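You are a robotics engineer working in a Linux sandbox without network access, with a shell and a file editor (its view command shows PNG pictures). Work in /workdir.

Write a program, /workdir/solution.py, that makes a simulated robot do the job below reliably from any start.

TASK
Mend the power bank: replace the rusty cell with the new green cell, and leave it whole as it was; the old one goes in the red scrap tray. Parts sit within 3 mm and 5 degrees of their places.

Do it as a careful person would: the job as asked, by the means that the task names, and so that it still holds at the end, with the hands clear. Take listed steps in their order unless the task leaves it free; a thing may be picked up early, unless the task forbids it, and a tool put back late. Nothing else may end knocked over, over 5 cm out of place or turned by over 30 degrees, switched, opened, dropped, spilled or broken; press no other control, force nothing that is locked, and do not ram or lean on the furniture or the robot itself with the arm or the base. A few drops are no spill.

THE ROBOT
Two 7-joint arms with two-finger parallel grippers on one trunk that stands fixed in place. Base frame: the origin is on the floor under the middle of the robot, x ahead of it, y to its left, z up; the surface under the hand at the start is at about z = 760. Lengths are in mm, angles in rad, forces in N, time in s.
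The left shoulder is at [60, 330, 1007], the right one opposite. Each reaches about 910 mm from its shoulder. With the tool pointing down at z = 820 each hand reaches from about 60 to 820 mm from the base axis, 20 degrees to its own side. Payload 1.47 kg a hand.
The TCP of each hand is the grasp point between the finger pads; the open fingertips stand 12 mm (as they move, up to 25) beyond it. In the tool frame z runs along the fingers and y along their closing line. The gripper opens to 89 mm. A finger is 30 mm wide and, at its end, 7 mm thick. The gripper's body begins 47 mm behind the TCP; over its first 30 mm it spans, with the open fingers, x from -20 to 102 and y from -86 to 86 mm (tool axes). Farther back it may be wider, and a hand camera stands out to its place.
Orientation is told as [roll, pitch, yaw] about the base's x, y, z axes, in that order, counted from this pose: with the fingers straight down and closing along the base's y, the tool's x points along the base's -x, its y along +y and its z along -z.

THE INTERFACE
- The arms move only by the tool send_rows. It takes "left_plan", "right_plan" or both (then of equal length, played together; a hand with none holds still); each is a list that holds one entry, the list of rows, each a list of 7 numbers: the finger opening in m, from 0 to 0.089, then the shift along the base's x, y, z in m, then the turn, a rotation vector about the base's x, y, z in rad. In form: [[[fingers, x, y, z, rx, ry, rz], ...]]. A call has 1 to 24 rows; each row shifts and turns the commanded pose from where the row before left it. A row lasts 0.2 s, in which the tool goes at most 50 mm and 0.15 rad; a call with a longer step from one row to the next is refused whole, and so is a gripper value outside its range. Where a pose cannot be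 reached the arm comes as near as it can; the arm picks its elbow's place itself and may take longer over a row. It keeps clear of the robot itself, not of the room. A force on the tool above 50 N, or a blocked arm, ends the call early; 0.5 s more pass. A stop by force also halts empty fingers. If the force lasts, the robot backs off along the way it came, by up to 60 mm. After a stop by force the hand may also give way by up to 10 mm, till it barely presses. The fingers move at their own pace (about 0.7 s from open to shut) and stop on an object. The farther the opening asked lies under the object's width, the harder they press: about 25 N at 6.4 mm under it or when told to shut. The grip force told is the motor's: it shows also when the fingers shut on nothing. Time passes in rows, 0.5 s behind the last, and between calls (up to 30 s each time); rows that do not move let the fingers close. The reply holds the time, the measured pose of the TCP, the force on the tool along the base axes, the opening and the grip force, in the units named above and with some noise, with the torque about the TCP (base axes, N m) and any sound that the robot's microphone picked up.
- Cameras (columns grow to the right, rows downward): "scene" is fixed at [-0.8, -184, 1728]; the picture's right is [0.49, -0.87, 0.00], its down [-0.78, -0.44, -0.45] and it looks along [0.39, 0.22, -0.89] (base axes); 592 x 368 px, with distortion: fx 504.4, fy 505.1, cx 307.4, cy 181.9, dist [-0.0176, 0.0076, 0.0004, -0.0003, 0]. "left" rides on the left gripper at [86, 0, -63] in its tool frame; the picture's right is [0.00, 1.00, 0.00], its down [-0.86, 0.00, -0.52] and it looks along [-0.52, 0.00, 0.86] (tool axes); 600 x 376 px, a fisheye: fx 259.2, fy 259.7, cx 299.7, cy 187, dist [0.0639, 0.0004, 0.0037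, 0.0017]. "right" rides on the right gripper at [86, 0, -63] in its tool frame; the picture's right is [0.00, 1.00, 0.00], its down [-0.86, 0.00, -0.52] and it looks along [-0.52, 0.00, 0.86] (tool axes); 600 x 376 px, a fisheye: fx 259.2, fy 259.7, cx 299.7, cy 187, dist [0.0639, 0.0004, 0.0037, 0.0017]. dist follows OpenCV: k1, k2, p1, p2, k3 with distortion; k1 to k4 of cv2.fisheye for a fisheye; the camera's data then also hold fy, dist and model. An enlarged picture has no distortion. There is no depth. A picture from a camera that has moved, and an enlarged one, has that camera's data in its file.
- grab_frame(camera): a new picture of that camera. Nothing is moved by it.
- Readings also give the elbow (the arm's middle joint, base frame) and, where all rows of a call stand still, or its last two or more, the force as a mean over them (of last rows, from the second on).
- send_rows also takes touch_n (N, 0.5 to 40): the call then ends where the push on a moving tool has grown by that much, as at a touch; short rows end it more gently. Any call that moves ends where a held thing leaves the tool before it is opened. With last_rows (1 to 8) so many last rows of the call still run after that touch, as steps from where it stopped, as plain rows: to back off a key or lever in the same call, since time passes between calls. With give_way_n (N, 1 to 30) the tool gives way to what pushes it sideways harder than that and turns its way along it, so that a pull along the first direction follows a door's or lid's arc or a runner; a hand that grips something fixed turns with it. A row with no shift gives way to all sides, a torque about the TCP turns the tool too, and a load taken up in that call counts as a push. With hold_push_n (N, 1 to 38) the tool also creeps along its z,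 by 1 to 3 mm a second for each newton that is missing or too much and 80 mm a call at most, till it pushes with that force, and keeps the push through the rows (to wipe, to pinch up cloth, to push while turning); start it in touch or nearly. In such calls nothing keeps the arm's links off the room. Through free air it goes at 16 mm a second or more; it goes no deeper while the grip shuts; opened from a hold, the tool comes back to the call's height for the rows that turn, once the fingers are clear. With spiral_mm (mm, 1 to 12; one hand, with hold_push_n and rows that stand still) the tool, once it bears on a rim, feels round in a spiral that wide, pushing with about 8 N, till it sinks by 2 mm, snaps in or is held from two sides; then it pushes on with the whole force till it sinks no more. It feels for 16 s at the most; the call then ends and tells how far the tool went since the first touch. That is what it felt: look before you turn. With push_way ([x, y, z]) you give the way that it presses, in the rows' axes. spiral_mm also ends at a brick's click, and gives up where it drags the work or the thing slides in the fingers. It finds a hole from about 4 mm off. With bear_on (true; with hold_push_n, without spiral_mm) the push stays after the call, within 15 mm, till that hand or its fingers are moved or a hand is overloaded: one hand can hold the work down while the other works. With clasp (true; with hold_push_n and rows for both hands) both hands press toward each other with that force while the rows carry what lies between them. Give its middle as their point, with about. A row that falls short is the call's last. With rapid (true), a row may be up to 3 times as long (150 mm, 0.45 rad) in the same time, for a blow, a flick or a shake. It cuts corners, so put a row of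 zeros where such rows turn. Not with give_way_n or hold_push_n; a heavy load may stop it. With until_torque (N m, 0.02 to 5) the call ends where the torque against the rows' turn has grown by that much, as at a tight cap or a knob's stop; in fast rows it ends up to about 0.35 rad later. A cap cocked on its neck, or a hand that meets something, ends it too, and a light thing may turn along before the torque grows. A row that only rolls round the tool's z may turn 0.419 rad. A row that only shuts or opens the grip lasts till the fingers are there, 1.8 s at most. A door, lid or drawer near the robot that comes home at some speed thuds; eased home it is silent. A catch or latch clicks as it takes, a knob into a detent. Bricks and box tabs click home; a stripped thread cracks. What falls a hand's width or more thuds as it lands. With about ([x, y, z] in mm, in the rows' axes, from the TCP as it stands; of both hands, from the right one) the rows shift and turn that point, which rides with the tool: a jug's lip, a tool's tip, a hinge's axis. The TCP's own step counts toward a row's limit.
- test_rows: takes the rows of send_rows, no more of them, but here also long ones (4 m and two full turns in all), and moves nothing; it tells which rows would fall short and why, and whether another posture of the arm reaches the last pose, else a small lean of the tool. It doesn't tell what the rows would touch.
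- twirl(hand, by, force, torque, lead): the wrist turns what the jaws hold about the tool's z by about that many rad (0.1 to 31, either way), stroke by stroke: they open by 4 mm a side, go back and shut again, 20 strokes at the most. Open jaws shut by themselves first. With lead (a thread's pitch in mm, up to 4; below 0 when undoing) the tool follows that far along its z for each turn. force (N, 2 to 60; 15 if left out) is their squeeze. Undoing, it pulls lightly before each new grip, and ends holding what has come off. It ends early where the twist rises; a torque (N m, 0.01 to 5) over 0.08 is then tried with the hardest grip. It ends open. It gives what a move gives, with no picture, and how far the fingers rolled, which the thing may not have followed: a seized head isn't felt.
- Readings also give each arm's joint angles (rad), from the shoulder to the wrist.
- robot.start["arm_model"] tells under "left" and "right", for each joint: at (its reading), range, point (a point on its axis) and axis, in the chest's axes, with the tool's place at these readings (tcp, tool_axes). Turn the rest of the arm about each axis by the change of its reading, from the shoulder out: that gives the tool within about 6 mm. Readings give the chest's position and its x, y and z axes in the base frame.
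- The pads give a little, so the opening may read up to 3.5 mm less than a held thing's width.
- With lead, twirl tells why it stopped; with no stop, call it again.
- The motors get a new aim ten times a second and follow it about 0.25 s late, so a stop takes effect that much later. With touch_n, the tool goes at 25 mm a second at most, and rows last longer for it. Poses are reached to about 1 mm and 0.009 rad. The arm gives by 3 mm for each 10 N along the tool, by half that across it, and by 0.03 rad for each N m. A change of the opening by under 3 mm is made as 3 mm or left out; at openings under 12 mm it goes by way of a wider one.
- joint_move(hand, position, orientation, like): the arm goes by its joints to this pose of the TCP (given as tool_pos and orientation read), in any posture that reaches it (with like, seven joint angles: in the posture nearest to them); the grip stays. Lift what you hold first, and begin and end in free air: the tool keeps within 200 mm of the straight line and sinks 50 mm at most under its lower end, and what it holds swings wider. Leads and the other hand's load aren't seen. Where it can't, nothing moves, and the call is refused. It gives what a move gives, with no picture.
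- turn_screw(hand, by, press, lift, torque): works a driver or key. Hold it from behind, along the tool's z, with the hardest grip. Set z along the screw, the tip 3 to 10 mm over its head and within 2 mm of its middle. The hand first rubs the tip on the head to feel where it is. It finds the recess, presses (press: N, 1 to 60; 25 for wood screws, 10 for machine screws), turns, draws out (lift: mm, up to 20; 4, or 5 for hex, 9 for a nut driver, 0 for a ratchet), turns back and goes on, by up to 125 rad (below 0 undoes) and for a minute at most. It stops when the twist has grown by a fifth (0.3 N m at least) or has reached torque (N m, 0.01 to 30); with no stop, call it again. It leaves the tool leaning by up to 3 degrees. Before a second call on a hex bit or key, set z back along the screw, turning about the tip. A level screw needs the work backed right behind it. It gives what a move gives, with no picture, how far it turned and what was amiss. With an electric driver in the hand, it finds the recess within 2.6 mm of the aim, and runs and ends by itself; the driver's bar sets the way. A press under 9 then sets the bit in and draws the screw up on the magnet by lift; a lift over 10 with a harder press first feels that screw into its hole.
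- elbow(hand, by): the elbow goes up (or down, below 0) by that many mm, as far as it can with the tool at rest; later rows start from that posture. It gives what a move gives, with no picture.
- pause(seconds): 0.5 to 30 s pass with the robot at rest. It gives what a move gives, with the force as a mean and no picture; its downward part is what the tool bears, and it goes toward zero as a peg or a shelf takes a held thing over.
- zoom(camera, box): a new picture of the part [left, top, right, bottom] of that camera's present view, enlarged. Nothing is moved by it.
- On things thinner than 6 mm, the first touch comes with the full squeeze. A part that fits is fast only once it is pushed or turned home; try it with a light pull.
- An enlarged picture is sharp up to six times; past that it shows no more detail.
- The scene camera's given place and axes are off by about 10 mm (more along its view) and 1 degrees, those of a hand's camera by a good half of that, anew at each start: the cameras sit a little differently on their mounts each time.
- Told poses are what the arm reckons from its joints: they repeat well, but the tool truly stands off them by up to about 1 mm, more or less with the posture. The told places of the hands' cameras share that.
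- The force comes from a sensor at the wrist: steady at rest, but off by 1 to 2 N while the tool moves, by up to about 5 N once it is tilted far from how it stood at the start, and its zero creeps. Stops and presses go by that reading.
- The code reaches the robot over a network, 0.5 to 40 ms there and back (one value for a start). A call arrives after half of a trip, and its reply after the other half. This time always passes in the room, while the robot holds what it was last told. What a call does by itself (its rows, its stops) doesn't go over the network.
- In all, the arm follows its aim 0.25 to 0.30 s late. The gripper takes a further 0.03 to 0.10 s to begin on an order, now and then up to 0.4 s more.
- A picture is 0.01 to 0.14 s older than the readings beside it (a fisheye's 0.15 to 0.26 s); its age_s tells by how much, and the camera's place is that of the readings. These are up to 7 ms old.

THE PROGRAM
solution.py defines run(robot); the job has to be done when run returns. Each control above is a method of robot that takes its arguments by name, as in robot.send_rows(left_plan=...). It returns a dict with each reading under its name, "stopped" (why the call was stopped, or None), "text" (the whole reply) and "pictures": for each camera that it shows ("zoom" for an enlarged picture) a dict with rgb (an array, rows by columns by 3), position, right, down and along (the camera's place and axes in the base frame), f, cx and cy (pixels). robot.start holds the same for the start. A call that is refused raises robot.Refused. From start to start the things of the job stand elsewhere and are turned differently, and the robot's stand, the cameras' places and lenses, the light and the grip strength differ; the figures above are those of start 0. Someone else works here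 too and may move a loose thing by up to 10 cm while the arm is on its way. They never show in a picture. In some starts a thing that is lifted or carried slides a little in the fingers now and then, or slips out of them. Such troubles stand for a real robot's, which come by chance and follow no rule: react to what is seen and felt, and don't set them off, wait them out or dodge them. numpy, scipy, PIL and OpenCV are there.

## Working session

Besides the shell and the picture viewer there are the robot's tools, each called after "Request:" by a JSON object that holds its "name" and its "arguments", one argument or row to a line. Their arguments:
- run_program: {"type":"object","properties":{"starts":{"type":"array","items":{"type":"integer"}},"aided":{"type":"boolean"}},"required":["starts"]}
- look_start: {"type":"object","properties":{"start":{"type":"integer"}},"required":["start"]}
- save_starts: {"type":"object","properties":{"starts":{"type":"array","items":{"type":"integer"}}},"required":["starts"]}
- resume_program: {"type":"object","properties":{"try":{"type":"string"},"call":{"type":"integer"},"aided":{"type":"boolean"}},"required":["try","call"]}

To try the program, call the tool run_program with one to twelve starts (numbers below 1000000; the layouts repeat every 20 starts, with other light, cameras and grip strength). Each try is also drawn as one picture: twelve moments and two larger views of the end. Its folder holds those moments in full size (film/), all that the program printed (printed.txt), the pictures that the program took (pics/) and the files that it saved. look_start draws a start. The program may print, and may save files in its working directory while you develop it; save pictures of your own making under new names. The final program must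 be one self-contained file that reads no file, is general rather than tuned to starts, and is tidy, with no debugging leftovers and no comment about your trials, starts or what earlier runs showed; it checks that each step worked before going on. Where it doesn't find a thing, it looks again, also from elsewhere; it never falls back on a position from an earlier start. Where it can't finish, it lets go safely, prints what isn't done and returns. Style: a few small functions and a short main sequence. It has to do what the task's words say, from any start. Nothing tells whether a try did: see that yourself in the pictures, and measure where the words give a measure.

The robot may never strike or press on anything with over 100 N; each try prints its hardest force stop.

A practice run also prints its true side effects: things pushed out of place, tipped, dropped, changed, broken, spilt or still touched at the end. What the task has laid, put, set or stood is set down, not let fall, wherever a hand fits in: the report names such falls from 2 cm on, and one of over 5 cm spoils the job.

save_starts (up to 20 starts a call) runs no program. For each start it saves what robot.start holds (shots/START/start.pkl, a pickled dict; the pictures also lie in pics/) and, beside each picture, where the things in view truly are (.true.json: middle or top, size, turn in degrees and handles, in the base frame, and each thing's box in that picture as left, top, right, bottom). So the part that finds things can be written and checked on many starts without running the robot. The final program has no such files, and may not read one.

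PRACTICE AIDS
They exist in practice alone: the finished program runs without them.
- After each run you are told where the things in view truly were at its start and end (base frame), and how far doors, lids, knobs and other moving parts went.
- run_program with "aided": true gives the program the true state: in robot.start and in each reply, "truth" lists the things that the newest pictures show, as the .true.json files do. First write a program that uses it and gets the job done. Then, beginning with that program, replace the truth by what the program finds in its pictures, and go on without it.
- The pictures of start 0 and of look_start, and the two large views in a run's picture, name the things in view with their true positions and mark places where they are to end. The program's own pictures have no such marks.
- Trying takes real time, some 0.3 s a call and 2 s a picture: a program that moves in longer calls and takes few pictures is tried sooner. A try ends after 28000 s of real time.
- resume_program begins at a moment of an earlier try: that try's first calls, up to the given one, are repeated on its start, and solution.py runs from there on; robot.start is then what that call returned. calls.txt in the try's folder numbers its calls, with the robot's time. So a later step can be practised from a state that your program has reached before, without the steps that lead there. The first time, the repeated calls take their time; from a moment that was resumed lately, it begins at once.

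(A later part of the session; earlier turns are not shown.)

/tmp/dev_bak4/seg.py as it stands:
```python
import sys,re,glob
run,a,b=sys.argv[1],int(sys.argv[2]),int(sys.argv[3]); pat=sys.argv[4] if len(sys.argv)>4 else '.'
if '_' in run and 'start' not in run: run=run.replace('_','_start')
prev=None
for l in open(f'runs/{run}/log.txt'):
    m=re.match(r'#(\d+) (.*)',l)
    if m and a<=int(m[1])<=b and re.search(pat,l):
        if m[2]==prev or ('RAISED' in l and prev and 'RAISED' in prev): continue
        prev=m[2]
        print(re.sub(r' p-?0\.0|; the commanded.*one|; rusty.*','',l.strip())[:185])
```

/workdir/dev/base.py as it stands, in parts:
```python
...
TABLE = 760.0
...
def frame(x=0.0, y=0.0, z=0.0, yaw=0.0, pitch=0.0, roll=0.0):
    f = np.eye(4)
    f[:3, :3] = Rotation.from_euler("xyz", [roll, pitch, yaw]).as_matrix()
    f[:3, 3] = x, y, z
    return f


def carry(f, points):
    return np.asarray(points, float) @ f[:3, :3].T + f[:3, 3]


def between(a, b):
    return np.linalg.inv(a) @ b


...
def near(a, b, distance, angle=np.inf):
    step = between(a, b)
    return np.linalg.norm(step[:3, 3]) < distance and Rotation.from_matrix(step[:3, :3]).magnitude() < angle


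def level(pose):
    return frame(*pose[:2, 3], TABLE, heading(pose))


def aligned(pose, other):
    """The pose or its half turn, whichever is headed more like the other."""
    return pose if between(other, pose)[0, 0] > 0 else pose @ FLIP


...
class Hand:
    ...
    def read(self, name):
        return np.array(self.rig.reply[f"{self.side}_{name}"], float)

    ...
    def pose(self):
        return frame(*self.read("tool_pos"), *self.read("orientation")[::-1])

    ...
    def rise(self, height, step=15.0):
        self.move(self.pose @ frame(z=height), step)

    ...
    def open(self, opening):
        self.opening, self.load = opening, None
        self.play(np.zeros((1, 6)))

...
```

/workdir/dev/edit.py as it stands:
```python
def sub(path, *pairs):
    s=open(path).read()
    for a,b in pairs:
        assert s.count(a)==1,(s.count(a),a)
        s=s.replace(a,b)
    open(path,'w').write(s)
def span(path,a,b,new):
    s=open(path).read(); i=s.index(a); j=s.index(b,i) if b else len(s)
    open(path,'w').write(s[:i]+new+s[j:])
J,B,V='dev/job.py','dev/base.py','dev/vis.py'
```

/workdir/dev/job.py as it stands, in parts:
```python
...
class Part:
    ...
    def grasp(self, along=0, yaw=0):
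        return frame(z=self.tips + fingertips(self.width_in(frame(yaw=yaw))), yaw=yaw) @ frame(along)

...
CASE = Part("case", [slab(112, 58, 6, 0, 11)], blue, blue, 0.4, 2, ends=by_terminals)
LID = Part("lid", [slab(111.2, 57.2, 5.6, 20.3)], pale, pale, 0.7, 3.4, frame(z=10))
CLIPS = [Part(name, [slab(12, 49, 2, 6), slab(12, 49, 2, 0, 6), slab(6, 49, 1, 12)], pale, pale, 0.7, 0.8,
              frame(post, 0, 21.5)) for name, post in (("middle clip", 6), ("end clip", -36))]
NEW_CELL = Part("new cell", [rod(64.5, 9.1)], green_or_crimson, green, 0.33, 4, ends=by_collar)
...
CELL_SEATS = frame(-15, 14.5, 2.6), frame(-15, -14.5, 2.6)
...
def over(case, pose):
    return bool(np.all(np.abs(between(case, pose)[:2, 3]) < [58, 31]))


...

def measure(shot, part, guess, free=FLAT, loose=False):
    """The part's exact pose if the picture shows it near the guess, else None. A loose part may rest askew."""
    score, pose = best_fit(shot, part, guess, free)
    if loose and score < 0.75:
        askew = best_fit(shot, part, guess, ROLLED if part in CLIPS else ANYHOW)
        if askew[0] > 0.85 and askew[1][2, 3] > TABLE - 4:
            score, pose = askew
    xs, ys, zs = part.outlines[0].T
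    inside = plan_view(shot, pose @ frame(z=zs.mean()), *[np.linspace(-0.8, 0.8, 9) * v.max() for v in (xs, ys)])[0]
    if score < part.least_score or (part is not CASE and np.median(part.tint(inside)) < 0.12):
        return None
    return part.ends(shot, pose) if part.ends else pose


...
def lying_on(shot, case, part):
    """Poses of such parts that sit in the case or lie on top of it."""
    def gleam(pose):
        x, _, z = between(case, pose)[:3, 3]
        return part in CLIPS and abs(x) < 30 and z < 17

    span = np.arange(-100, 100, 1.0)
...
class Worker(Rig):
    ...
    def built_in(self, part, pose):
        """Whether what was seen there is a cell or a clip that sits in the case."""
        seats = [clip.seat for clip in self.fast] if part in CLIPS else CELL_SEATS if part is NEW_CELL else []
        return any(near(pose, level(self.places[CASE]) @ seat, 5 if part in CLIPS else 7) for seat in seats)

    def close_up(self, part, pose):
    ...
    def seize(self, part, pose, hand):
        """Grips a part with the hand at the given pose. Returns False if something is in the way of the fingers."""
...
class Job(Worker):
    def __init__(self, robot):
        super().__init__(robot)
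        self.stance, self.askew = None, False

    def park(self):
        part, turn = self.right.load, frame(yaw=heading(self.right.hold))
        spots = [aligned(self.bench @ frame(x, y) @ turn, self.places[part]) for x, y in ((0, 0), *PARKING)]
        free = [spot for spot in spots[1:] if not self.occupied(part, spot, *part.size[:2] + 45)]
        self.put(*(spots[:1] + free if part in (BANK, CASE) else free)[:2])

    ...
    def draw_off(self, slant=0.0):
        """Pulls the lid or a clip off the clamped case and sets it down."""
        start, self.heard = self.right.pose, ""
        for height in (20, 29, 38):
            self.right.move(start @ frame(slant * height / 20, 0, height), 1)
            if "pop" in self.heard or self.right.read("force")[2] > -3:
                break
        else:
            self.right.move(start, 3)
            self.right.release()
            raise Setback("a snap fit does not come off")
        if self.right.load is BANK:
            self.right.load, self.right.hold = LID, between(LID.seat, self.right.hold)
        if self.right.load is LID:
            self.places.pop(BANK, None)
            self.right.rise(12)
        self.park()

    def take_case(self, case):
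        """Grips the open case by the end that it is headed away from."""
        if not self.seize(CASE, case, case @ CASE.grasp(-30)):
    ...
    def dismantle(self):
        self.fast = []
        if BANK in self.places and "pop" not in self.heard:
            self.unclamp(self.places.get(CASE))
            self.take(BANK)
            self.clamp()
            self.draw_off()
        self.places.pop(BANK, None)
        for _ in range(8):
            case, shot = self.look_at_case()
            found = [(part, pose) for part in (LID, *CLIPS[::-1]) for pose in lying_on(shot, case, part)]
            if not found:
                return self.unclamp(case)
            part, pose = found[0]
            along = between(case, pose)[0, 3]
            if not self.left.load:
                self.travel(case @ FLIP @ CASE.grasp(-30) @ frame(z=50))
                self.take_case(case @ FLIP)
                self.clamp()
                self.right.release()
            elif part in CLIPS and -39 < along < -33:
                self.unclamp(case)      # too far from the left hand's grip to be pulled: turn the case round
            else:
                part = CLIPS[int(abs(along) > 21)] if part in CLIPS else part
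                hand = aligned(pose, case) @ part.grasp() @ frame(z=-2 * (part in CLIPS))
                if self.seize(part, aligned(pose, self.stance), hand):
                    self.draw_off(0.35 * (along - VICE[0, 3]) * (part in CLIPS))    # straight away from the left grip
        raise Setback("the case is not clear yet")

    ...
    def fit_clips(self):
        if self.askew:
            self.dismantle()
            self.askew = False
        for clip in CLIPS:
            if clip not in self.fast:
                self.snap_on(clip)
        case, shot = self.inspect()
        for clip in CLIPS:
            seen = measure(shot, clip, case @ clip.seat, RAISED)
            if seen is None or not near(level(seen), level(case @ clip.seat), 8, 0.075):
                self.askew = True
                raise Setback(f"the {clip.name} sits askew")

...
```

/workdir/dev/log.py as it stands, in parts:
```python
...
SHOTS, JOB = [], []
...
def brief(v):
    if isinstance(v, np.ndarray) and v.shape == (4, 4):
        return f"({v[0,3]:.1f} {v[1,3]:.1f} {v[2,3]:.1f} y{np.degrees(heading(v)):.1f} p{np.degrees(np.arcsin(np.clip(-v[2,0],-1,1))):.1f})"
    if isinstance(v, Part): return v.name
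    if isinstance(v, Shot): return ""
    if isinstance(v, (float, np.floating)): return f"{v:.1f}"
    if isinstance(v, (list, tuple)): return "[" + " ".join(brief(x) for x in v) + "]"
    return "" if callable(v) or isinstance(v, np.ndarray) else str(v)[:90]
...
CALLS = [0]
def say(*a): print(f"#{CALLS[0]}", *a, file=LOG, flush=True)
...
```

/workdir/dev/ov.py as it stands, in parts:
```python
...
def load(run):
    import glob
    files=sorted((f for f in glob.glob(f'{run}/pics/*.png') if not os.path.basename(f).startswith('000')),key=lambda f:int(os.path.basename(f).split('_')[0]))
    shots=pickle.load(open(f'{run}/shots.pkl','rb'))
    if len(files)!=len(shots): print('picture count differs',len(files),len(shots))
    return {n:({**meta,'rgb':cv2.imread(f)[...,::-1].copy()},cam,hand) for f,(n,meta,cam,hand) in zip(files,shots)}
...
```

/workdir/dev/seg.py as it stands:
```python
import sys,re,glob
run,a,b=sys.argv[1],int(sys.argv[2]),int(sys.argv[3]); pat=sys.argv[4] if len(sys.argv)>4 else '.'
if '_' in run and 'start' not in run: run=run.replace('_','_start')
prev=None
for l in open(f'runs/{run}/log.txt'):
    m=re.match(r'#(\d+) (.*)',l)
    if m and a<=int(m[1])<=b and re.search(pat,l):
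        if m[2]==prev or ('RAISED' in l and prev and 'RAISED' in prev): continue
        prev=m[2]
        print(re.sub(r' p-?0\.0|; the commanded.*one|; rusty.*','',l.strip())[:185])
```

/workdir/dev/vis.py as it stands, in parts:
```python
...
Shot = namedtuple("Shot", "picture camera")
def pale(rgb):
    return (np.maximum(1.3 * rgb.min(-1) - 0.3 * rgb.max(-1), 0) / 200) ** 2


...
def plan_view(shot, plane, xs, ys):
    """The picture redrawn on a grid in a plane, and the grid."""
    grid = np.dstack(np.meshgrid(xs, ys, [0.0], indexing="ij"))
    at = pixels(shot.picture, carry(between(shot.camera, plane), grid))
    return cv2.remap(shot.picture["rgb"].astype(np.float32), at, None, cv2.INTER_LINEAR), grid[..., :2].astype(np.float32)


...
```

```bash
cd /workdir && python dev/ov.py runs/039_start53 160 141; python dev/seg.py 039_54 215 275 '^(?!.*(contents|travel|-> None 0))' | sed -E 's/(green|lid) \[[^;]*;?//g' | cut -c1-170
```

```text
#216 press [(390.7 -166.1 798.4 y90.2) 13] -> None r(391.4 -166.6 810.4 y90.3 p-0.2) F[ 0.3 -0.8  1.2] op48.8/27.6
#218 truth case [392 -158 773] -89/0;   clip [390 -166 789] -89/1; 
#218 inhand middle clip [  0.7   0.1 -21.5] yaw 1 tilt 1 hold (0.3 -0.0 23.9 y180.0)
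#218 measure [middle clip (390.1 -166.4 786.6 y-89.7 p0.2)] 1 -> (390.1 -166.3 786.6 y-89.7 p0.2) 0.78 0.87 0.41 0.78 0.88 0.41
#218 check_hold [] ->  (0.4 -0.0 23.9 y180.0)
#220 feel [(390.7 -167.4 814.4 y90.2)] -> 0.2 r(390.7 -167.2 814.6 y90.3 p0.1) F[ 0.2 -0.4  0.2] op48.8/27.1
#222 press [(390.7 -167.4 798.4 y90.2) 13] -> None r(391.4 -167.6 810.3 y90.3 p-0.1) F[-0.1 -0.5  1.2] op48.8/27.5
#224 truth case [393 -158 773] -89/0;   clip [391 -168 789] -89/1; 
#224 inhand middle clip [  0.3  -0.3 -21.4] yaw 1 tilt 1 hold (0.4 -0.0 23.9 y180.0)
#224 measure [middle clip (390.7 -167.8 786.5 y-89.7 p0.1)] 1 -> (390.7 -167.8 786.5 y-89.7 p0.1) 0.69 0.85 0.42 0.69 0.85 0.42
#224 check_hold [] ->  (0.5 0.0 23.9 y180.0)
#226 feel [(390.7 -165.1 814.4 y90.2)] -> 0.1 r(391.1 -164.9 814.5 y90.3 p-0.1) F[-0.2 -0.3  0. ] op48.8/27.7
#230 press [(390.7 -165.1 798.4 y90.2) 13] -> None r(391.2 -164.7 810.1 y90.3 p-0.1) F[-0.1 -0.6  1.7] op48.8/27.8
#232 truth case [395 -157 773] -89/0;   clip [390 -165 790] -90/1; 
#232 inhand middle clip [ -0.3  -0.1 -20.3] yaw 0 tilt 1 hold (0.5 0.0 23.9 y180.0)
#232 measure [middle clip (389.9 -164.2 786.4 y-89.7 p0.2)] 1 -> (389.9 -164.2 786.4 y-89.7 p0.2) 0.76 0.87 0.41 0.76 0.87 0.41
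#232 check_hold [] ->  (0.5 -0.0 23.9 y180.0)
#234 feel [(391.9 -166.3 814.4 y90.2)] -> -0.7 r(392.6 -166.5 813.7 y90.3 p0.2) F[ 0.4 -0.3 -0.1] op48.8/27.8
#238 press [(391.9 -166.3 798.4 y90.2) 13] -> None r(392.5 -165.7 810.2 y89.7 p-0.5) F[-0.2 -0.3  0.9] op48.8/28.1
#240 truth case [396 -156 773] -89/0;   clip [392 -166 789] -90/2; 
#240 inhand middle clip [  0.4  -0.1 -21. ] yaw 0 tilt 2 hold (0.5 -0.0 23.9 y180.0)
#240 measure [middle clip (392.0 -165.9 786.1 y-90.2 p0.5)] 1 -> (392.0 -165.8 786.1 y-90.2 p0.5) 0.77 0.86 0.41 0.77 0.86 0.42
#240 check_hold [] ->  (0.6 -0.0 23.9 y180.0)
#242 feel [(389.5 -166.4 814.4 y90.2)] -> 0.1 r(389.3 -165.7 814.5 y90.3 p0.3) F[ 0.2 -0.5  0.2] op48.8/27.4
#247 press [(389.5 -166.4 798.4 y90.2) 13] -> None r(390.1 -166.2 809.9 y90.3 p-0.2) F[ 0.  -0.4  1.1] op48.8/27.7
#249 truth case [397 -156 773] -89/0;   clip [391 -166 789] -90/2; 
#249 inhand middle clip [  0.1  -0.8 -20.9] yaw 0 tilt 2 hold (0.6 -0.0 23.9 y180.0)
#249 measure [middle clip (390.2 -165.5 786.0 y-89.7 p0.2)] 1 -> (390.2 -165.5 786.0 y-89.7 p0.2) 0.78 0.88 0.41 0.78 0.88 0.41
#249 check_hold [] ->  (0.7 -0.0 23.9 y180.0)
#250 offer [(390.7 -159.4 760.0 y-89.8)] RAISED the middle clip does not find its seat
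#254 feel [(484.0 -359.2 771.9 y90.0)] -> 11.7 r(484.2 -359.1 783.6 y89.9) F[ 0.3 -0.5  0.3] op48.8/27.6
#254 lower [(484.0 -358.5 760.0 y-90.0)] -> -0.3
#256 recover [] -> None
#260 truth case [397 -156 773] -89/0;   
#260 measure [case (390.7 -159.4 760.0 y-89.8)] 3 -> (397.0 -155.3 760.0 y-90.2) 0.35 0.62
#264 truth case [397 -156 773] -89/0;  clip [484 -280 763] -90/0; clip [484 -359 763] -90/0; 
#264 measure [middle clip (484.3 -358.4 760.0 y-90.1)] 3 -> (483.6 -358.4 760.0 y-90.0) 1.00 0.99 0.22 1.00 0.99 0.18
#268 feel [(483.6 -358.4 783.5 y90.0) 3] -> -0.6 r(483.5 -359.0 782.9 y89.6) F[ 0.5 -0.6  0.2] op62.0/0.0
#269 grip [middle clip (483.6 -358.4 760.0 y-90.0)] -> None r(483.4 -359.0 783.0 y89.6) F[ 0.1 -0.4  0.4] op48.8/28.2
#269 seize [middle clip (483.6 -358.4 760.0 y-90.0) (483.6 -358.4 783.5 y90.0)] -> True (0.6 0.0 23.0 y-180.0) clear 382
#269 take [middle clip (397.0 -161.3 781.5 y-90.2)] -> None
#273 truth case [397 -156 773] -89/0;   clip [487 -162 803] -90/0; 
#273 inhand middle clip [  0.   -0.3 -19.7] yaw 0 tilt 0 hold (0.6 0.0 23.0 y-180.0)
#273 measure [case (397.0 -155.3 760.0 y-90.2)] 4 -> (396.0 -154.9 758.0 y-89.7) 0.62 0.66
#275 truth case [397 -156 773] -89/0;   clip [487 -162 803] -90/0; 
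#275 inhand middle clip [  0.   -0.3 -19.7] yaw 0 tilt 0 hold (0.6 0.0 23.0 y-180.0)
#275 measure [middle clip (486.7 -161.4 799.7 y-90.2 p0.2)] 1 -> (486.7 -162.0 799.7 y-90.2 p0.2) 0.68 0.86 0.42 0.68 0.86 0.42
#275 check_hold [] ->  (0.0 0.0 23.0 y-180.0)
```

View /workdir/pics/m.png

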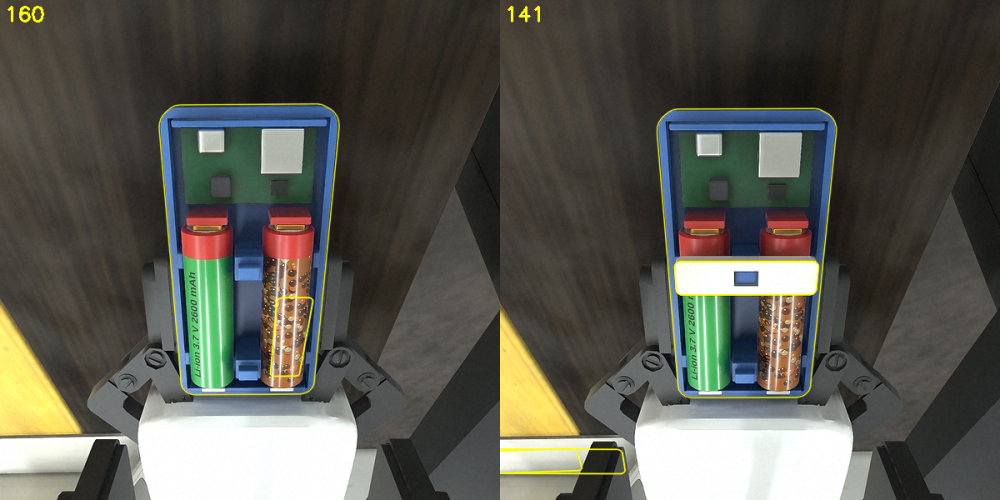

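```bash
cd /workdir && cat > dev/tin.py <<'E'
import sys,glob
exec(open('dev/ov.py').read().split("if __name__")[0])
rows=[]
for run in sorted(glob.glob('runs/03[89]_*')):
    S=load(run); T={}; done=set()
    for l in open(f'{run}/log.txt'):
        m=re.match(r'#(\d+) truth (.*)',l)
        if m: T[m[1]]=[np.array(list(map(int,t))) for t in re.findall(r'clip \[(-?\d+) (-?\d+) (\d+)\]',m[2])]
        m=re.match(r'#(\d+) measure \[\w+ clip \(.*\] (\d) -> \(([-\d.]+) ([-\d.]+) ([-\d.]+) y([-\d.]+)(?: p([-\d.]+))?\)',l)
        if m and int(m[1]) in S and (m[1],m[3][:3],m[4][:4]) not in done:
            done.add((m[1],m[3][:3],m[4][:4]))
            p,cam,_=S[int(m[1])]; pose=frame(float(m[3]),float(m[4]),float(m[5]),np.radians(float(m[6])),np.radians(float(m[7] or 0)))
            rgb=plan_view(Shot(p,cam),pose@frame(z=6),np.linspace(-.8,.8,9)*6,np.linspace(-.8,.8,9)*24.5)[0]
            true=any(np.linalg.norm(t-carry(pose,[0,0,3]))<5 for t in T.get(m[1],[]))
            v=pale(rgb); rows.append((true,p.get('model')=='fisheye',np.median(v),np.percentile(v,30),np.median(rgb.min(-1)/(rgb.max(-1)+1)),run[5:],m[1],m[2],pose[:3,3].round()))
for fish in (False,True):
    R=[r for r in rows if r[0] and r[1]==fish]
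    print(fish,len(R),np.percentile([r[2:5] for r in R],[0,2,10,50],axis=0).round(2).tolist())
for r in rows:
    if not r[0]: print(r[1],np.round(r[2:5],2),*r[5:])
E
python dev/tin.py
```

```text
False 171 [[0.23, 0.04, 0.78], [0.33, 0.05, 0.78], [0.49, 0.28, 0.89], [0.88, 0.77, 0.94]]
True 2 [[0.76, 0.73, 0.93], [0.77, 0.74, 0.93], [0.84, 0.81, 0.93], [1.15, 1.13, 0.95]]
False [0.5  0.42 0.9 ] 038_start48 91 4 [ 557. -293.  856.]
False [0.48 0.37 0.9 ] 038_start48 91 4 [ 556. -298.  858.]
False [0.5  0.36 0.9 ] 038_start48 110 4 [ 554. -305.  861.]
False [0.45 0.34 0.94] 039_start51 72 4 [ 466. -217.  855.]
False [0.53 0.38 0.94] 039_start51 72 4 [ 454. -246.  865.]
False [0.49 0.38 0.94] 039_start51 121 4 [ 467. -208.  852.]
False [0.54 0.43 0.94] 039_start51 140 4 [ 464. -218.  856.]
False [0.76 0.62 0.94] 039_start51 159 4 [ 466. -216.  854.]
False [0.78 0.56 0.94] 039_start51 159 4 [ 452. -256.  868.]
False [0.46 0.01 0.93] 039_start53 74 4 [ 440. -274.  886.]
False [0.86 0.51 0.93] 039_start53 141 4 [ 452. -226.  865.]
False [0.91 0.61 0.93] 039_start53 141 4 [ 474. -208.  858.]
False [0.18 0.09 0.64] 039_start53 160 4 [ 366. -251.  828.]
False [0.16 0.06 0.6 ] 039_start53 178 4 [ 326. -258.  831.]
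False [0.5  0.16 0.92] 039_start54 92 4 [ 474. -114.  860.]
False [0.49 0.   0.92] 039_start54 111 4 [ 473. -116.  860.]
False [0.38 0.3  0.86] 039_start55 114 4 [ 412. -274.  858.]
False [0.37 0.29 0.86] 039_start55 114 4 [ 413. -274.  859.]
False [0.57 0.36 0.87] 039_start57 160 4 [ 418. -326.  862.]
False [0.4  0.31 0.91] 039_start58 74 4 [ 570. -165.  856.]
False [0.48 0.01 0.88] 039_start59 75 4 [ 530. -176.  882.]
False [0.49 0.4  0.79] 039_start61 77 4 [ 446. -143.  858.]
False [0.43 0.23 0.78] 039_start61 96 4 [ 430. -187.  875.]
```

```bash
cd /workdir && python - <<'E'
exec(open('dev/edit.py').read())
sub(J,('''    def gleam(pose):
        x, _, z = between(case, pose)[:3, 3]
        return part in CLIPS and abs(x) < 30 and z < 17
''','''    def gleam(pose):
        rgb = inside(shot, part, pose)
        return part in CLIPS and np.median(rgb.min(-1) / (rgb.max(-1) + 1)) < 0.7
'''),
('''    xs, ys, zs = part.outlines[0].T
    inside = plan_view(shot, pose @ frame(z=zs.mean()), *[np.linspace(-0.8, 0.8, 9) * v.max() for v in (xs, ys)])[0]
    if score < part.least_score or (part is not CASE and np.median(part.tint(inside)) < 0.12):
''','''    if score < part.least_score or (part is not CASE and np.median(part.tint(inside(shot, part, pose))) < 0.12):
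'''),
('''def measure(shot''','''def inside(shot, part, pose):
    """Colours from within a part's outline."""
    xs, ys, zs = part.outlines[0].T
    return plan_view(shot, pose @ frame(z=zs.mean()), *[np.linspace(-0.8, 0.8, 9) * v.max() for v in (xs, ys)])[0]


def measure(shot'''),
('''        seats = [clip.seat for clip in self.fast] if part in CLIPS else CELL_SEATS if part is NEW_CELL else []
        return any(near(pose, level(self.places[CASE]) @ seat, 5 if part in CLIPS else 7) for seat in seats)
''','''        case = level(self.places[CASE])
        if part is NEW_CELL:
            return over(case, pose) and pose[2, 3] < TABLE + 7
        return part in CLIPS and any(near(pose, case @ clip.seat, 5) for clip in self.fast)
'''),
('''            found = [(part, pose) for part in (LID, *CLIPS[::-1]) for pose in lying_on(shot, case, part)]
''','''            found = [(part, pose) for part in (LID, *CLIPS[::-1]) if part not in self.aside
                     for pose in lying_on(shot, case, part)]
'''),
('''                part = CLIPS[int(abs(along) > 21)] if part in CLIPS else part
                hand = aligned(pose, case) @ part.grasp() @ frame(z=-2 * (part in CLIPS))
                if self.seize(part, aligned(pose, self.stance), hand):
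''','''                hand = aligned(pose, case @ frame(yaw=0.7)) @ part.grasp() @ frame(z=-2 * (part in CLIPS))
                if self.seize(part, aligned(pose, self.stance), hand):
'''),
('''            self.right.rise(12)
        self.park()
''','''            self.right.rise(12)
        part = self.right.load
        self.park()
        self.aside.add(part)
'''),
("self.stance, self.askew = None, False","self.stance, self.aside, self.askew = None, set(), False"),
('''                self.askew = True
''','''                self.aside, self.askew = {LID}, True
'''),
)
E
cat > dev/chaos.py <<'E'


# Practice only: lets go of carried things at random, to exercise the recovery.
class Chaos:
    def __init__(s, robot):
        s.r, s.start, s.Refused = robot, robot.start, robot.Refused
        s.rng = np.random.default_rng(int(robot.start["pictures"]["right"]["rgb"].sum()) + SEED); s.n = 0
    def __getattr__(s, n): return getattr(s.r, n)
    def send_rows(s, **k):
        job = JOB[0]; h = job.right; rows = np.array(k.get("right_plan", [[[0] * 7]])[0])
        if h.load and s.n < DROPS and len(k) == 1 and "right_plan" in k and np.abs(rows[:, 1:4]).sum() > 0.02 and np.abs(rows[:, 1:4]).max() > 0.002 and not job.left.load:
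            i = int(s.rng.integers(len(rows))) + 1
            end = frame(*rows[:i, 1:4].sum(0) * 1000) @ job.places[h.load]
            close = CASE in job.places and h.load is not CASE and near(level(end), level(job.places[CASE]), 85)
            if end[2, 3] > TABLE + 20 and s.rng.random() < (NEAR if close else FAR):
                s.n += 1
                s.r.send_rows(right_plan=[rows[:i].tolist()]); CALLS[0] += 1
                say("CHAOS drops", h.load.name, brief(end))
                s.r.send_rows(right_plan=[[[(h.width + 4) / 1000, 0, 0, 0, 0, 0, 0]] * 3]); CALLS[0] += 1
                return s.r.send_rows(right_plan=[[[h.opening / 1000, 0, 0, 0, 0, 0, 0]]])
        return s.r.send_rows(**k)
_run2 = run
def run(robot): _run2(Chaos(robot))
E
cat > dev/mkchaos.sh <<'E'
#!/bin/bash
cd /workdir; echo -e "\nSEED, DROPS, NEAR, FAR = $1, $2, $3, $4" > /tmp/cfg.py
cat dev/base.py dev/vis.py dev/job.py dev/m1.py dev/log.py /tmp/cfg.py dev/chaos.py > solution.py; python -c "import solution"; rm -f log.txt
E
chmod +x dev/mkchaos.sh; dev/mkchaos.sh 1 3 0.45 0.03
```

```text
(no output)
```

Request:
{"name": "run_program", "arguments": {
  "starts": [0,2,4,6,8,10,12,14],
  "aided": true
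}}

```text
start 0: the program ran to its end; ended at 544 s after 428 calls; force stops 0; side effects: none; picture: runs/040_start0/film.png
truly, at the start (base frame, mm): power bank case middle [395.0, -224.0, 773.0], turned -19.0 degrees; green cell middle [511.0, -167.0, 769.0], turned 2.0 degrees; power bank lid middle [395.0, -224.0, 780.0], turned -19.0 degrees; red scrap tray top [311.0, 131.0, 764.0], turned -95.0 degrees; leaflet middle [486.0, 161.0, 893.0], turned -89.0 degrees; cell rest middle [334.0, -17.0, 766.0], turned -68.0 degrees; warming plate middle [685.0, 50.0, 794.0], turned 90.0 degrees; red scrap tray middle [311.0, 131.0, 772.0], turned -95.0 degrees; suction cup middle [650.0, -210.0, 781.0], turned 90.0 degrees; warming plate cord middle [672.0, 255.0, 767.0]; magnifying glass middle [845.0, -40.0, 769.0], turned 98.0 degrees
truly, at the end (base frame, mm): power bank case middle [395.0, -224.0, 773.0], turned -19.0 degrees; green cell middle [376.0, -233.0, 772.0], turned -19.0 degrees; power bank lid middle [395.0, -224.0, 780.0], turned -20.0 degrees; rusty cell middle [310.0, 119.0, 773.0], turned -95.0 degrees; red scrap tray top [311.0, 131.0, 764.0], turned -95.0 degrees; cell rest middle [334.0, -17.0, 766.0], turned -68.0 degrees; suction cup middle [650.0, -210.0, 781.0], turned 90.0 degrees; red scrap tray middle [311.0, 131.0, 772.0], turned -95.0 degrees; leaflet middle [486.0, 161.0, 893.0], turned -89.0 degrees; warming plate middle [685.0, 50.0, 794.0], turned 90.0 degrees
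truly, parts that move: screwdriver swivel cap turns from 0 (shut) to 360 (open) degrees: -0 at the start, -0 to -0 on the way, -0 at the end
scrap_old_cell: the rusty cell slipped out of the fingers
fit_new_cell: the new cell slipped out of the fingers
fit_lid: the lid slipped out of the fingers
The power bank is mended.

start 2: the program ran to its end; ended at 560 s after 470 calls; force stops 0; side effects: none; picture: runs/040_start2/film.png
truly, at the start (base frame, mm): power bank case middle [462.0, -157.0, 773.0], turned -93.0 degrees; green cell middle [572.0, -263.0, 769.0], turned -76.0 degrees; power bank lid middle [462.0, -157.0, 780.0], turned -93.0 degrees; red scrap tray top [414.0, 172.0, 764.0], turned -78.0 degrees; cell rest middle [457.0, -8.0, 766.0], turned -98.0 degrees; red scrap tray middle [414.0, 172.0, 772.0], turned -78.0 degrees; leaflet middle [604.0, 190.0, 893.0], turned -90.0 degrees; suction cup middle [750.0, -160.0, 781.0], turned 90.0 degrees
truly, at the end (base frame, mm): power bank case middle [462.0, -157.0, 773.0], turned -93.0 degrees; green cell middle [448.0, -141.0, 772.0], turned -93.0 degrees; power bank lid middle [462.0, -157.0, 780.0], turned -93.0 degrees; rusty cell middle [417.0, 159.0, 773.0], turned -77.0 degrees; red scrap tray top [414.0, 173.0, 764.0], turned -78.0 degrees; cell rest middle [457.0, -8.0, 766.0], turned -98.0 degrees; suction cup middle [750.0, -160.0, 781.0], turned 90.0 degrees; red scrap tray middle [414.0, 173.0, 772.0], turned -78.0 degrees; leaflet middle [604.0, 190.0, 893.0], turned -90.0 degrees; warming plate middle [785.0, 100.0, 794.0], turned 90.0 degrees
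truly, parts that move: screwdriver swivel cap turns from 0 (shut) to 360 (open) degrees: -0 at the start, -0 to -0 on the way, -0 at the end
dismantle: the power bank slipped out of the fingers
fit_clips: the middle clip does not find its seat
fit_lid: the lid slipped out of the fingers
fit_lid: the lid slipped out of the fingers
The power bank is mended.

start 4: the program ran to its end; ended at 609 s after 495 calls; force stops 0; side effects: none; picture: runs/040_start4/film.png
truly, at the start (base frame, mm): power bank case middle [513.0, -93.0, 773.0], turned -108.0 degrees; green cell middle [694.0, -102.0, 769.0], turned -147.0 degrees; power bank lid middle [513.0, -93.0, 780.0], turned -108.0 degrees; red scrap tray top [477.0, 269.0, 764.0], turned -93.0 degrees; cell rest middle [448.0, 118.0, 766.0], turned -105.0 degrees; red scrap tray middle [477.0, 269.0, 772.0], turned -93.0 degrees; leaflet middle [644.0, 233.0, 893.0], turned -89.0 degrees; suction cup middle [800.0, -110.0, 781.0], turned 90.0 degrees
truly, at the end (base frame, mm): power bank case middle [513.0, -93.0, 773.0], turned -108.0 degrees; green cell middle [504.0, -73.0, 772.0], turned -108.0 degrees; power bank lid middle [513.0, -93.0, 780.0], turned -108.0 degrees; rusty cell middle [482.0, 256.0, 773.0], turned -98.0 degrees; red scrap tray top [478.0, 270.0, 764.0], turned -93.0 degrees; cell rest middle [448.0, 118.0, 766.0], turned -105.0 degrees; suction cup middle [800.0, -110.0, 781.0], turned 90.0 degrees; leaflet middle [644.0, 233.0, 893.0], turned -89.0 degrees; red scrap tray middle [478.0, 270.0, 772.0], turned -93.0 degrees; warming plate middle [835.0, 150.0, 794.0], turned 90.0 degrees
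truly, parts that move: screwdriver swivel cap turns from 0 (shut) to 360 (open) degrees: -0 at the start, -0 to -0 on the way, -0 at the end
dismantle: the power bank slipped out of the fingers
scrap_old_cell: the rusty cell slipped out of the fingers
scrap_old_cell: the rusty cell slipped out of the fingers
fit_new_cell: the new cell slipped out of the fingers
fit_new_cell: the new cell slipped out of the fingers
fit_clips: the end clip is not between the fingers
put_back: the power bank slipped out of the fingers
The power bank is mended.

start 6: the program ran to its end; ended at 683 s after 568 calls; force stops 0; side effects: none; picture: runs/040_start6/film.png
truly, at the start (base frame, mm): power bank case middle [493.0, -204.0, 773.0], turned -68.0 degrees; green cell middle [389.0, -94.0, 769.0], turned 59.0 degrees; power bank lid middle [493.0, -204.0, 780.0], turned -68.0 degrees; red scrap tray top [363.0, 255.0, 764.0], turned -82.0 degrees; leaflet middle [540.0, 178.0, 893.0], turned -89.0 degrees; cell rest middle [369.0, 18.0, 766.0], turned -121.0 degrees; red scrap tray middle [363.0, 255.0, 772.0], turned -82.0 degrees; suction cup middle [700.0, -110.0, 781.0], turned 90.0 degrees; warming plate middle [735.0, 150.0, 794.0], turned 90.0 degrees
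truly, at the end (base frame, mm): power bank case middle [492.0, -204.0, 773.0], turned -68.0 degrees; green cell middle [473.0, -196.0, 772.0], turned -69.0 degrees; power bank lid middle [492.0, -204.0, 780.0], turned -68.0 degrees; rusty cell middle [365.0, 243.0, 773.0], turned -85.0 degrees; red scrap tray top [364.0, 255.0, 764.0], turned -82.0 degrees; suction cup middle [700.0, -110.0, 781.0], turned 90.0 degrees; cell rest middle [369.0, 18.0, 766.0], turned -121.0 degrees; leaflet middle [540.0, 178.0, 893.0], turned -89.0 degrees; red scrap tray middle [364.0, 255.0, 772.0], turned -82.0 degrees; warming plate middle [735.0, 150.0, 794.0], turned 90.0 degrees
truly, parts that move: screwdriver swivel cap turns from 0 (shut) to 360 (open) degrees: -0 at the start, -0 to -0 on the way, -0 at the end
fit_clips: the middle clip slipped out of the fingers
fit_clips: the middle clip slipped out of the fingers
fit_clips: the middle clip slipped out of the fingers
fit_clips: the middle clip did not lie top up
fit_clips: the middle clip does not find its seat
fit_clips: the middle clip has slid in the fingers
The power bank is mended.

start 8: the program ran to its end; ended at 541 s after 447 calls; force stops 0; side effects: none; picture: runs/040_start8/film.png
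truly, at the start (base frame, mm): power bank case middle [533.0, -227.0, 773.0], turned -81.0 degrees; green cell middle [457.0, -116.0, 769.0], turned -29.0 degrees; power bank lid middle [533.0, -227.0, 780.0], turned -81.0 degrees; red scrap tray top [454.0, 129.0, 764.0], turned -90.0 degrees; cell rest middle [439.0, -23.0, 766.0], turned -81.0 degrees; leaflet middle [645.0, 109.0, 893.0], turned -89.0 degrees; red scrap tray middle [454.0, 129.0, 772.0], turned -90.0 degrees; warming plate middle [835.0, 50.0, 794.0], turned 90.0 degrees
truly, at the end (base frame, mm): power bank case middle [533.0, -227.0, 773.0], turned -82.0 degrees; green cell middle [517.0, -215.0, 772.0], turned -82.0 degrees; power bank lid middle [533.0, -227.0, 780.0], turned -81.0 degrees; rusty cell middle [453.0, 117.0, 773.0], turned -90.0 degrees; red scrap tray top [454.0, 129.0, 764.0], turned -90.0 degrees; cell rest middle [439.0, -23.0, 766.0], turned -81.0 degrees; suction cup middle [800.0, -210.0, 781.0], turned 90.0 degrees; leaflet middle [645.0, 109.0, 893.0], turned -89.0 degrees; red scrap tray middle [454.0, 129.0, 772.0], turned -90.0 degrees; warming plate middle [835.0, 50.0, 794.0], turned 90.0 degrees
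truly, parts that move: screwdriver swivel cap turns from 0 (shut) to 360 (open) degrees: -0 at the start, -0 to -0 on the way, -0 at the end
fit_new_cell: the new cell slipped out of the fingers
fit_clips: the end clip slipped out of the fingers
fit_clips: the case has been moved
fit_clips: the end clip slipped out of the fingers
fit_clips: the end clip was hemmed in
The power bank is mended.

start 10: the program ran to its end; ended at 514 s after 366 calls; force stops 0; side effects: bank cell old on the floor; picture: runs/040_start10/film.png
truly, at the start (base frame, mm): power bank case middle [557.0, -206.0, 773.0], turned -77.0 degrees; green cell middle [496.0, -37.0, 769.0], turned -85.0 degrees; power bank lid middle [557.0, -206.0, 780.0], turned -77.0 degrees; red scrap tray top [411.0, 262.0, 764.0], turned -99.0 degrees; cell rest middle [406.0, 85.0, 766.0], turned -91.0 degrees; leaflet middle [594.0, 251.0, 893.0], turned -88.0 degrees; red scrap tray middle [411.0, 262.0, 772.0], turned -99.0 degrees; suction cup middle [750.0, -110.0, 781.0], turned 90.0 degrees; warming plate middle [785.0, 150.0, 794.0], turned 90.0 degrees
truly, at the end (base frame, mm): power bank case middle [432.0, -202.0, 773.0], turned -90.0 degrees; green cell middle [496.0, -37.0, 769.0], turned -85.0 degrees; green cell middle [447.0, -187.0, 772.0], turned -90.0 degrees; cell clip middle [526.0, -320.0, 763.0], turned -90.0 degrees; cell clip middle [525.0, -402.0, 763.0], turned -90.0 degrees; power bank lid middle [431.0, -360.0, 770.0], turned -89.0 degrees; red scrap tray top [411.0, 262.0, 764.0], turned -99.0 degrees; red scrap tray middle [411.0, 262.0, 772.0], turned -99.0 degrees
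truly, parts that move: screwdriver swivel cap turns from 0 (shut) to 360 (open) degrees: -0 at the start, -0 to -0 on the way, -0 at the end
scrap_old_cell: the rusty cell slipped out of the fingers
scrap_old_cell: the rusty cell slipped out of the fingers
scrap_old_cell: the rusty cell was hemmed in
scrap_old_cell: the rusty cell slipped out of the fingers
scrap_old_cell: the rusty cell is nowhere to be seen
scrap_old_cell: the rusty cell is nowhere to be seen
scrap_old_cell: the rusty cell is nowhere to be seen
scrap_old_cell: the rusty cell is nowhere to be seen
Not done: scrap_old_cell, fit_new_cell, fit_clips, fit_lid, put_back

start 12: the program ran to its end; ended at 705 s after 522 calls; force stops 0; side effects: none; picture: runs/040_start12/film.png
truly, at the start (base frame, mm): power bank case middle [506.0, -261.0, 773.0], turned -1.0 degrees; green cell middle [502.0, -164.0, 769.0], turned -61.0 degrees; power bank lid middle [506.0, -261.0, 780.0], turned -1.0 degrees; red scrap tray top [413.0, 139.0, 764.0], turned -99.0 degrees; leaflet middle [591.0, 144.0, 893.0], turned -92.0 degrees; cell rest middle [436.0, -55.0, 766.0], turned -112.0 degrees; red scrap tray middle [413.0, 139.0, 772.0], turned -99.0 degrees; warming plate middle [785.0, 50.0, 794.0], turned 90.0 degrees
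truly, at the end (base frame, mm): power bank case middle [435.0, -302.0, 773.0], turned -90.0 degrees; green cell middle [421.0, -288.0, 772.0], turned -90.0 degrees; green cell middle [449.0, -288.0, 772.0], turned -91.0 degrees; cell clip middle [458.0, -309.0, 783.0], turned -90.0 degrees; cell clip middle [487.0, -308.0, 768.0], turned -98.0 degrees; power bank lid middle [430.0, -464.0, 770.0], turned -89.0 degrees; rusty cell middle [411.0, 126.0, 773.0], turned -99.0 degrees; red scrap tray top [414.0, 139.0, 764.0], turned -99.0 degrees
truly, parts that move: screwdriver swivel cap turns from 0 (shut) to 360 (open) degrees: -0 at the start, -0 to -0 on the way, -0 at the end
fit_clips: the middle clip slipped out of the fingers
fit_clips: the middle clip was hemmed in
fit_clips: the middle clip slipped out of the fingers
fit_clips: the middle clip was hemmed in
fit_clips: the middle clip has slid in the fingers
fit_clips: the middle clip slipped out of the fingers
fit_clips: the middle clip is nowhere to be seen
fit_clips: the middle clip is nowhere to be seen
Not done: fit_clips, fit_lid, put_back

start 14: the program ran to its end; ended at 424 s after 350 calls; force stops 0; side effects: none; picture: runs/040_start14/film.png
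truly, at the start (base frame, mm): power bank case middle [423.0, -14.0, 773.0], turned -33.0 degrees; green cell middle [323.0, 194.0, 769.0], turned -42.0 degrees; power bank lid middle [423.0, -14.0, 780.0], turned -33.0 degrees; red scrap tray top [375.0, 313.0, 764.0], turned -100.0 degrees; leaflet middle [554.0, 290.0, 893.0], turned -90.0 degrees; cell rest middle [414.0, 112.0, 766.0], turned -87.0 degrees; red scrap tray middle [375.0, 313.0, 772.0], turned -100.0 degrees; warming plate middle [735.0, 200.0, 794.0], turned 90.0 degrees; suction cup middle [700.0, -60.0, 781.0], turned 90.0 degrees
truly, at the end (base frame, mm): power bank case middle [423.0, -14.0, 773.0], turned -33.0 degrees; green cell middle [402.0, -18.0, 772.0], turned -33.0 degrees; power bank lid middle [423.0, -14.0, 780.0], turned -33.0 degrees; rusty cell middle [379.0, 295.0, 773.0], turned -101.0 degrees; red scrap tray top [376.0, 314.0, 764.0], turned -100.0 degrees; cell rest middle [414.0, 112.0, 766.0], turned -87.0 degrees; leaflet middle [554.0, 290.0, 893.0], turned -90.0 degrees; red scrap tray middle [376.0, 314.0, 772.0], turned -100.0 degrees; warming plate middle [735.0, 200.0, 794.0], turned 90.0 degrees
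truly, parts that move: screwdriver swivel cap turns from 0 (shut) to 360 (open) degrees: -0 at the start, -0 to -0 on the way, -0 at the end
dismantle: the power bank slipped out of the fingers
The power bank is mended.
```

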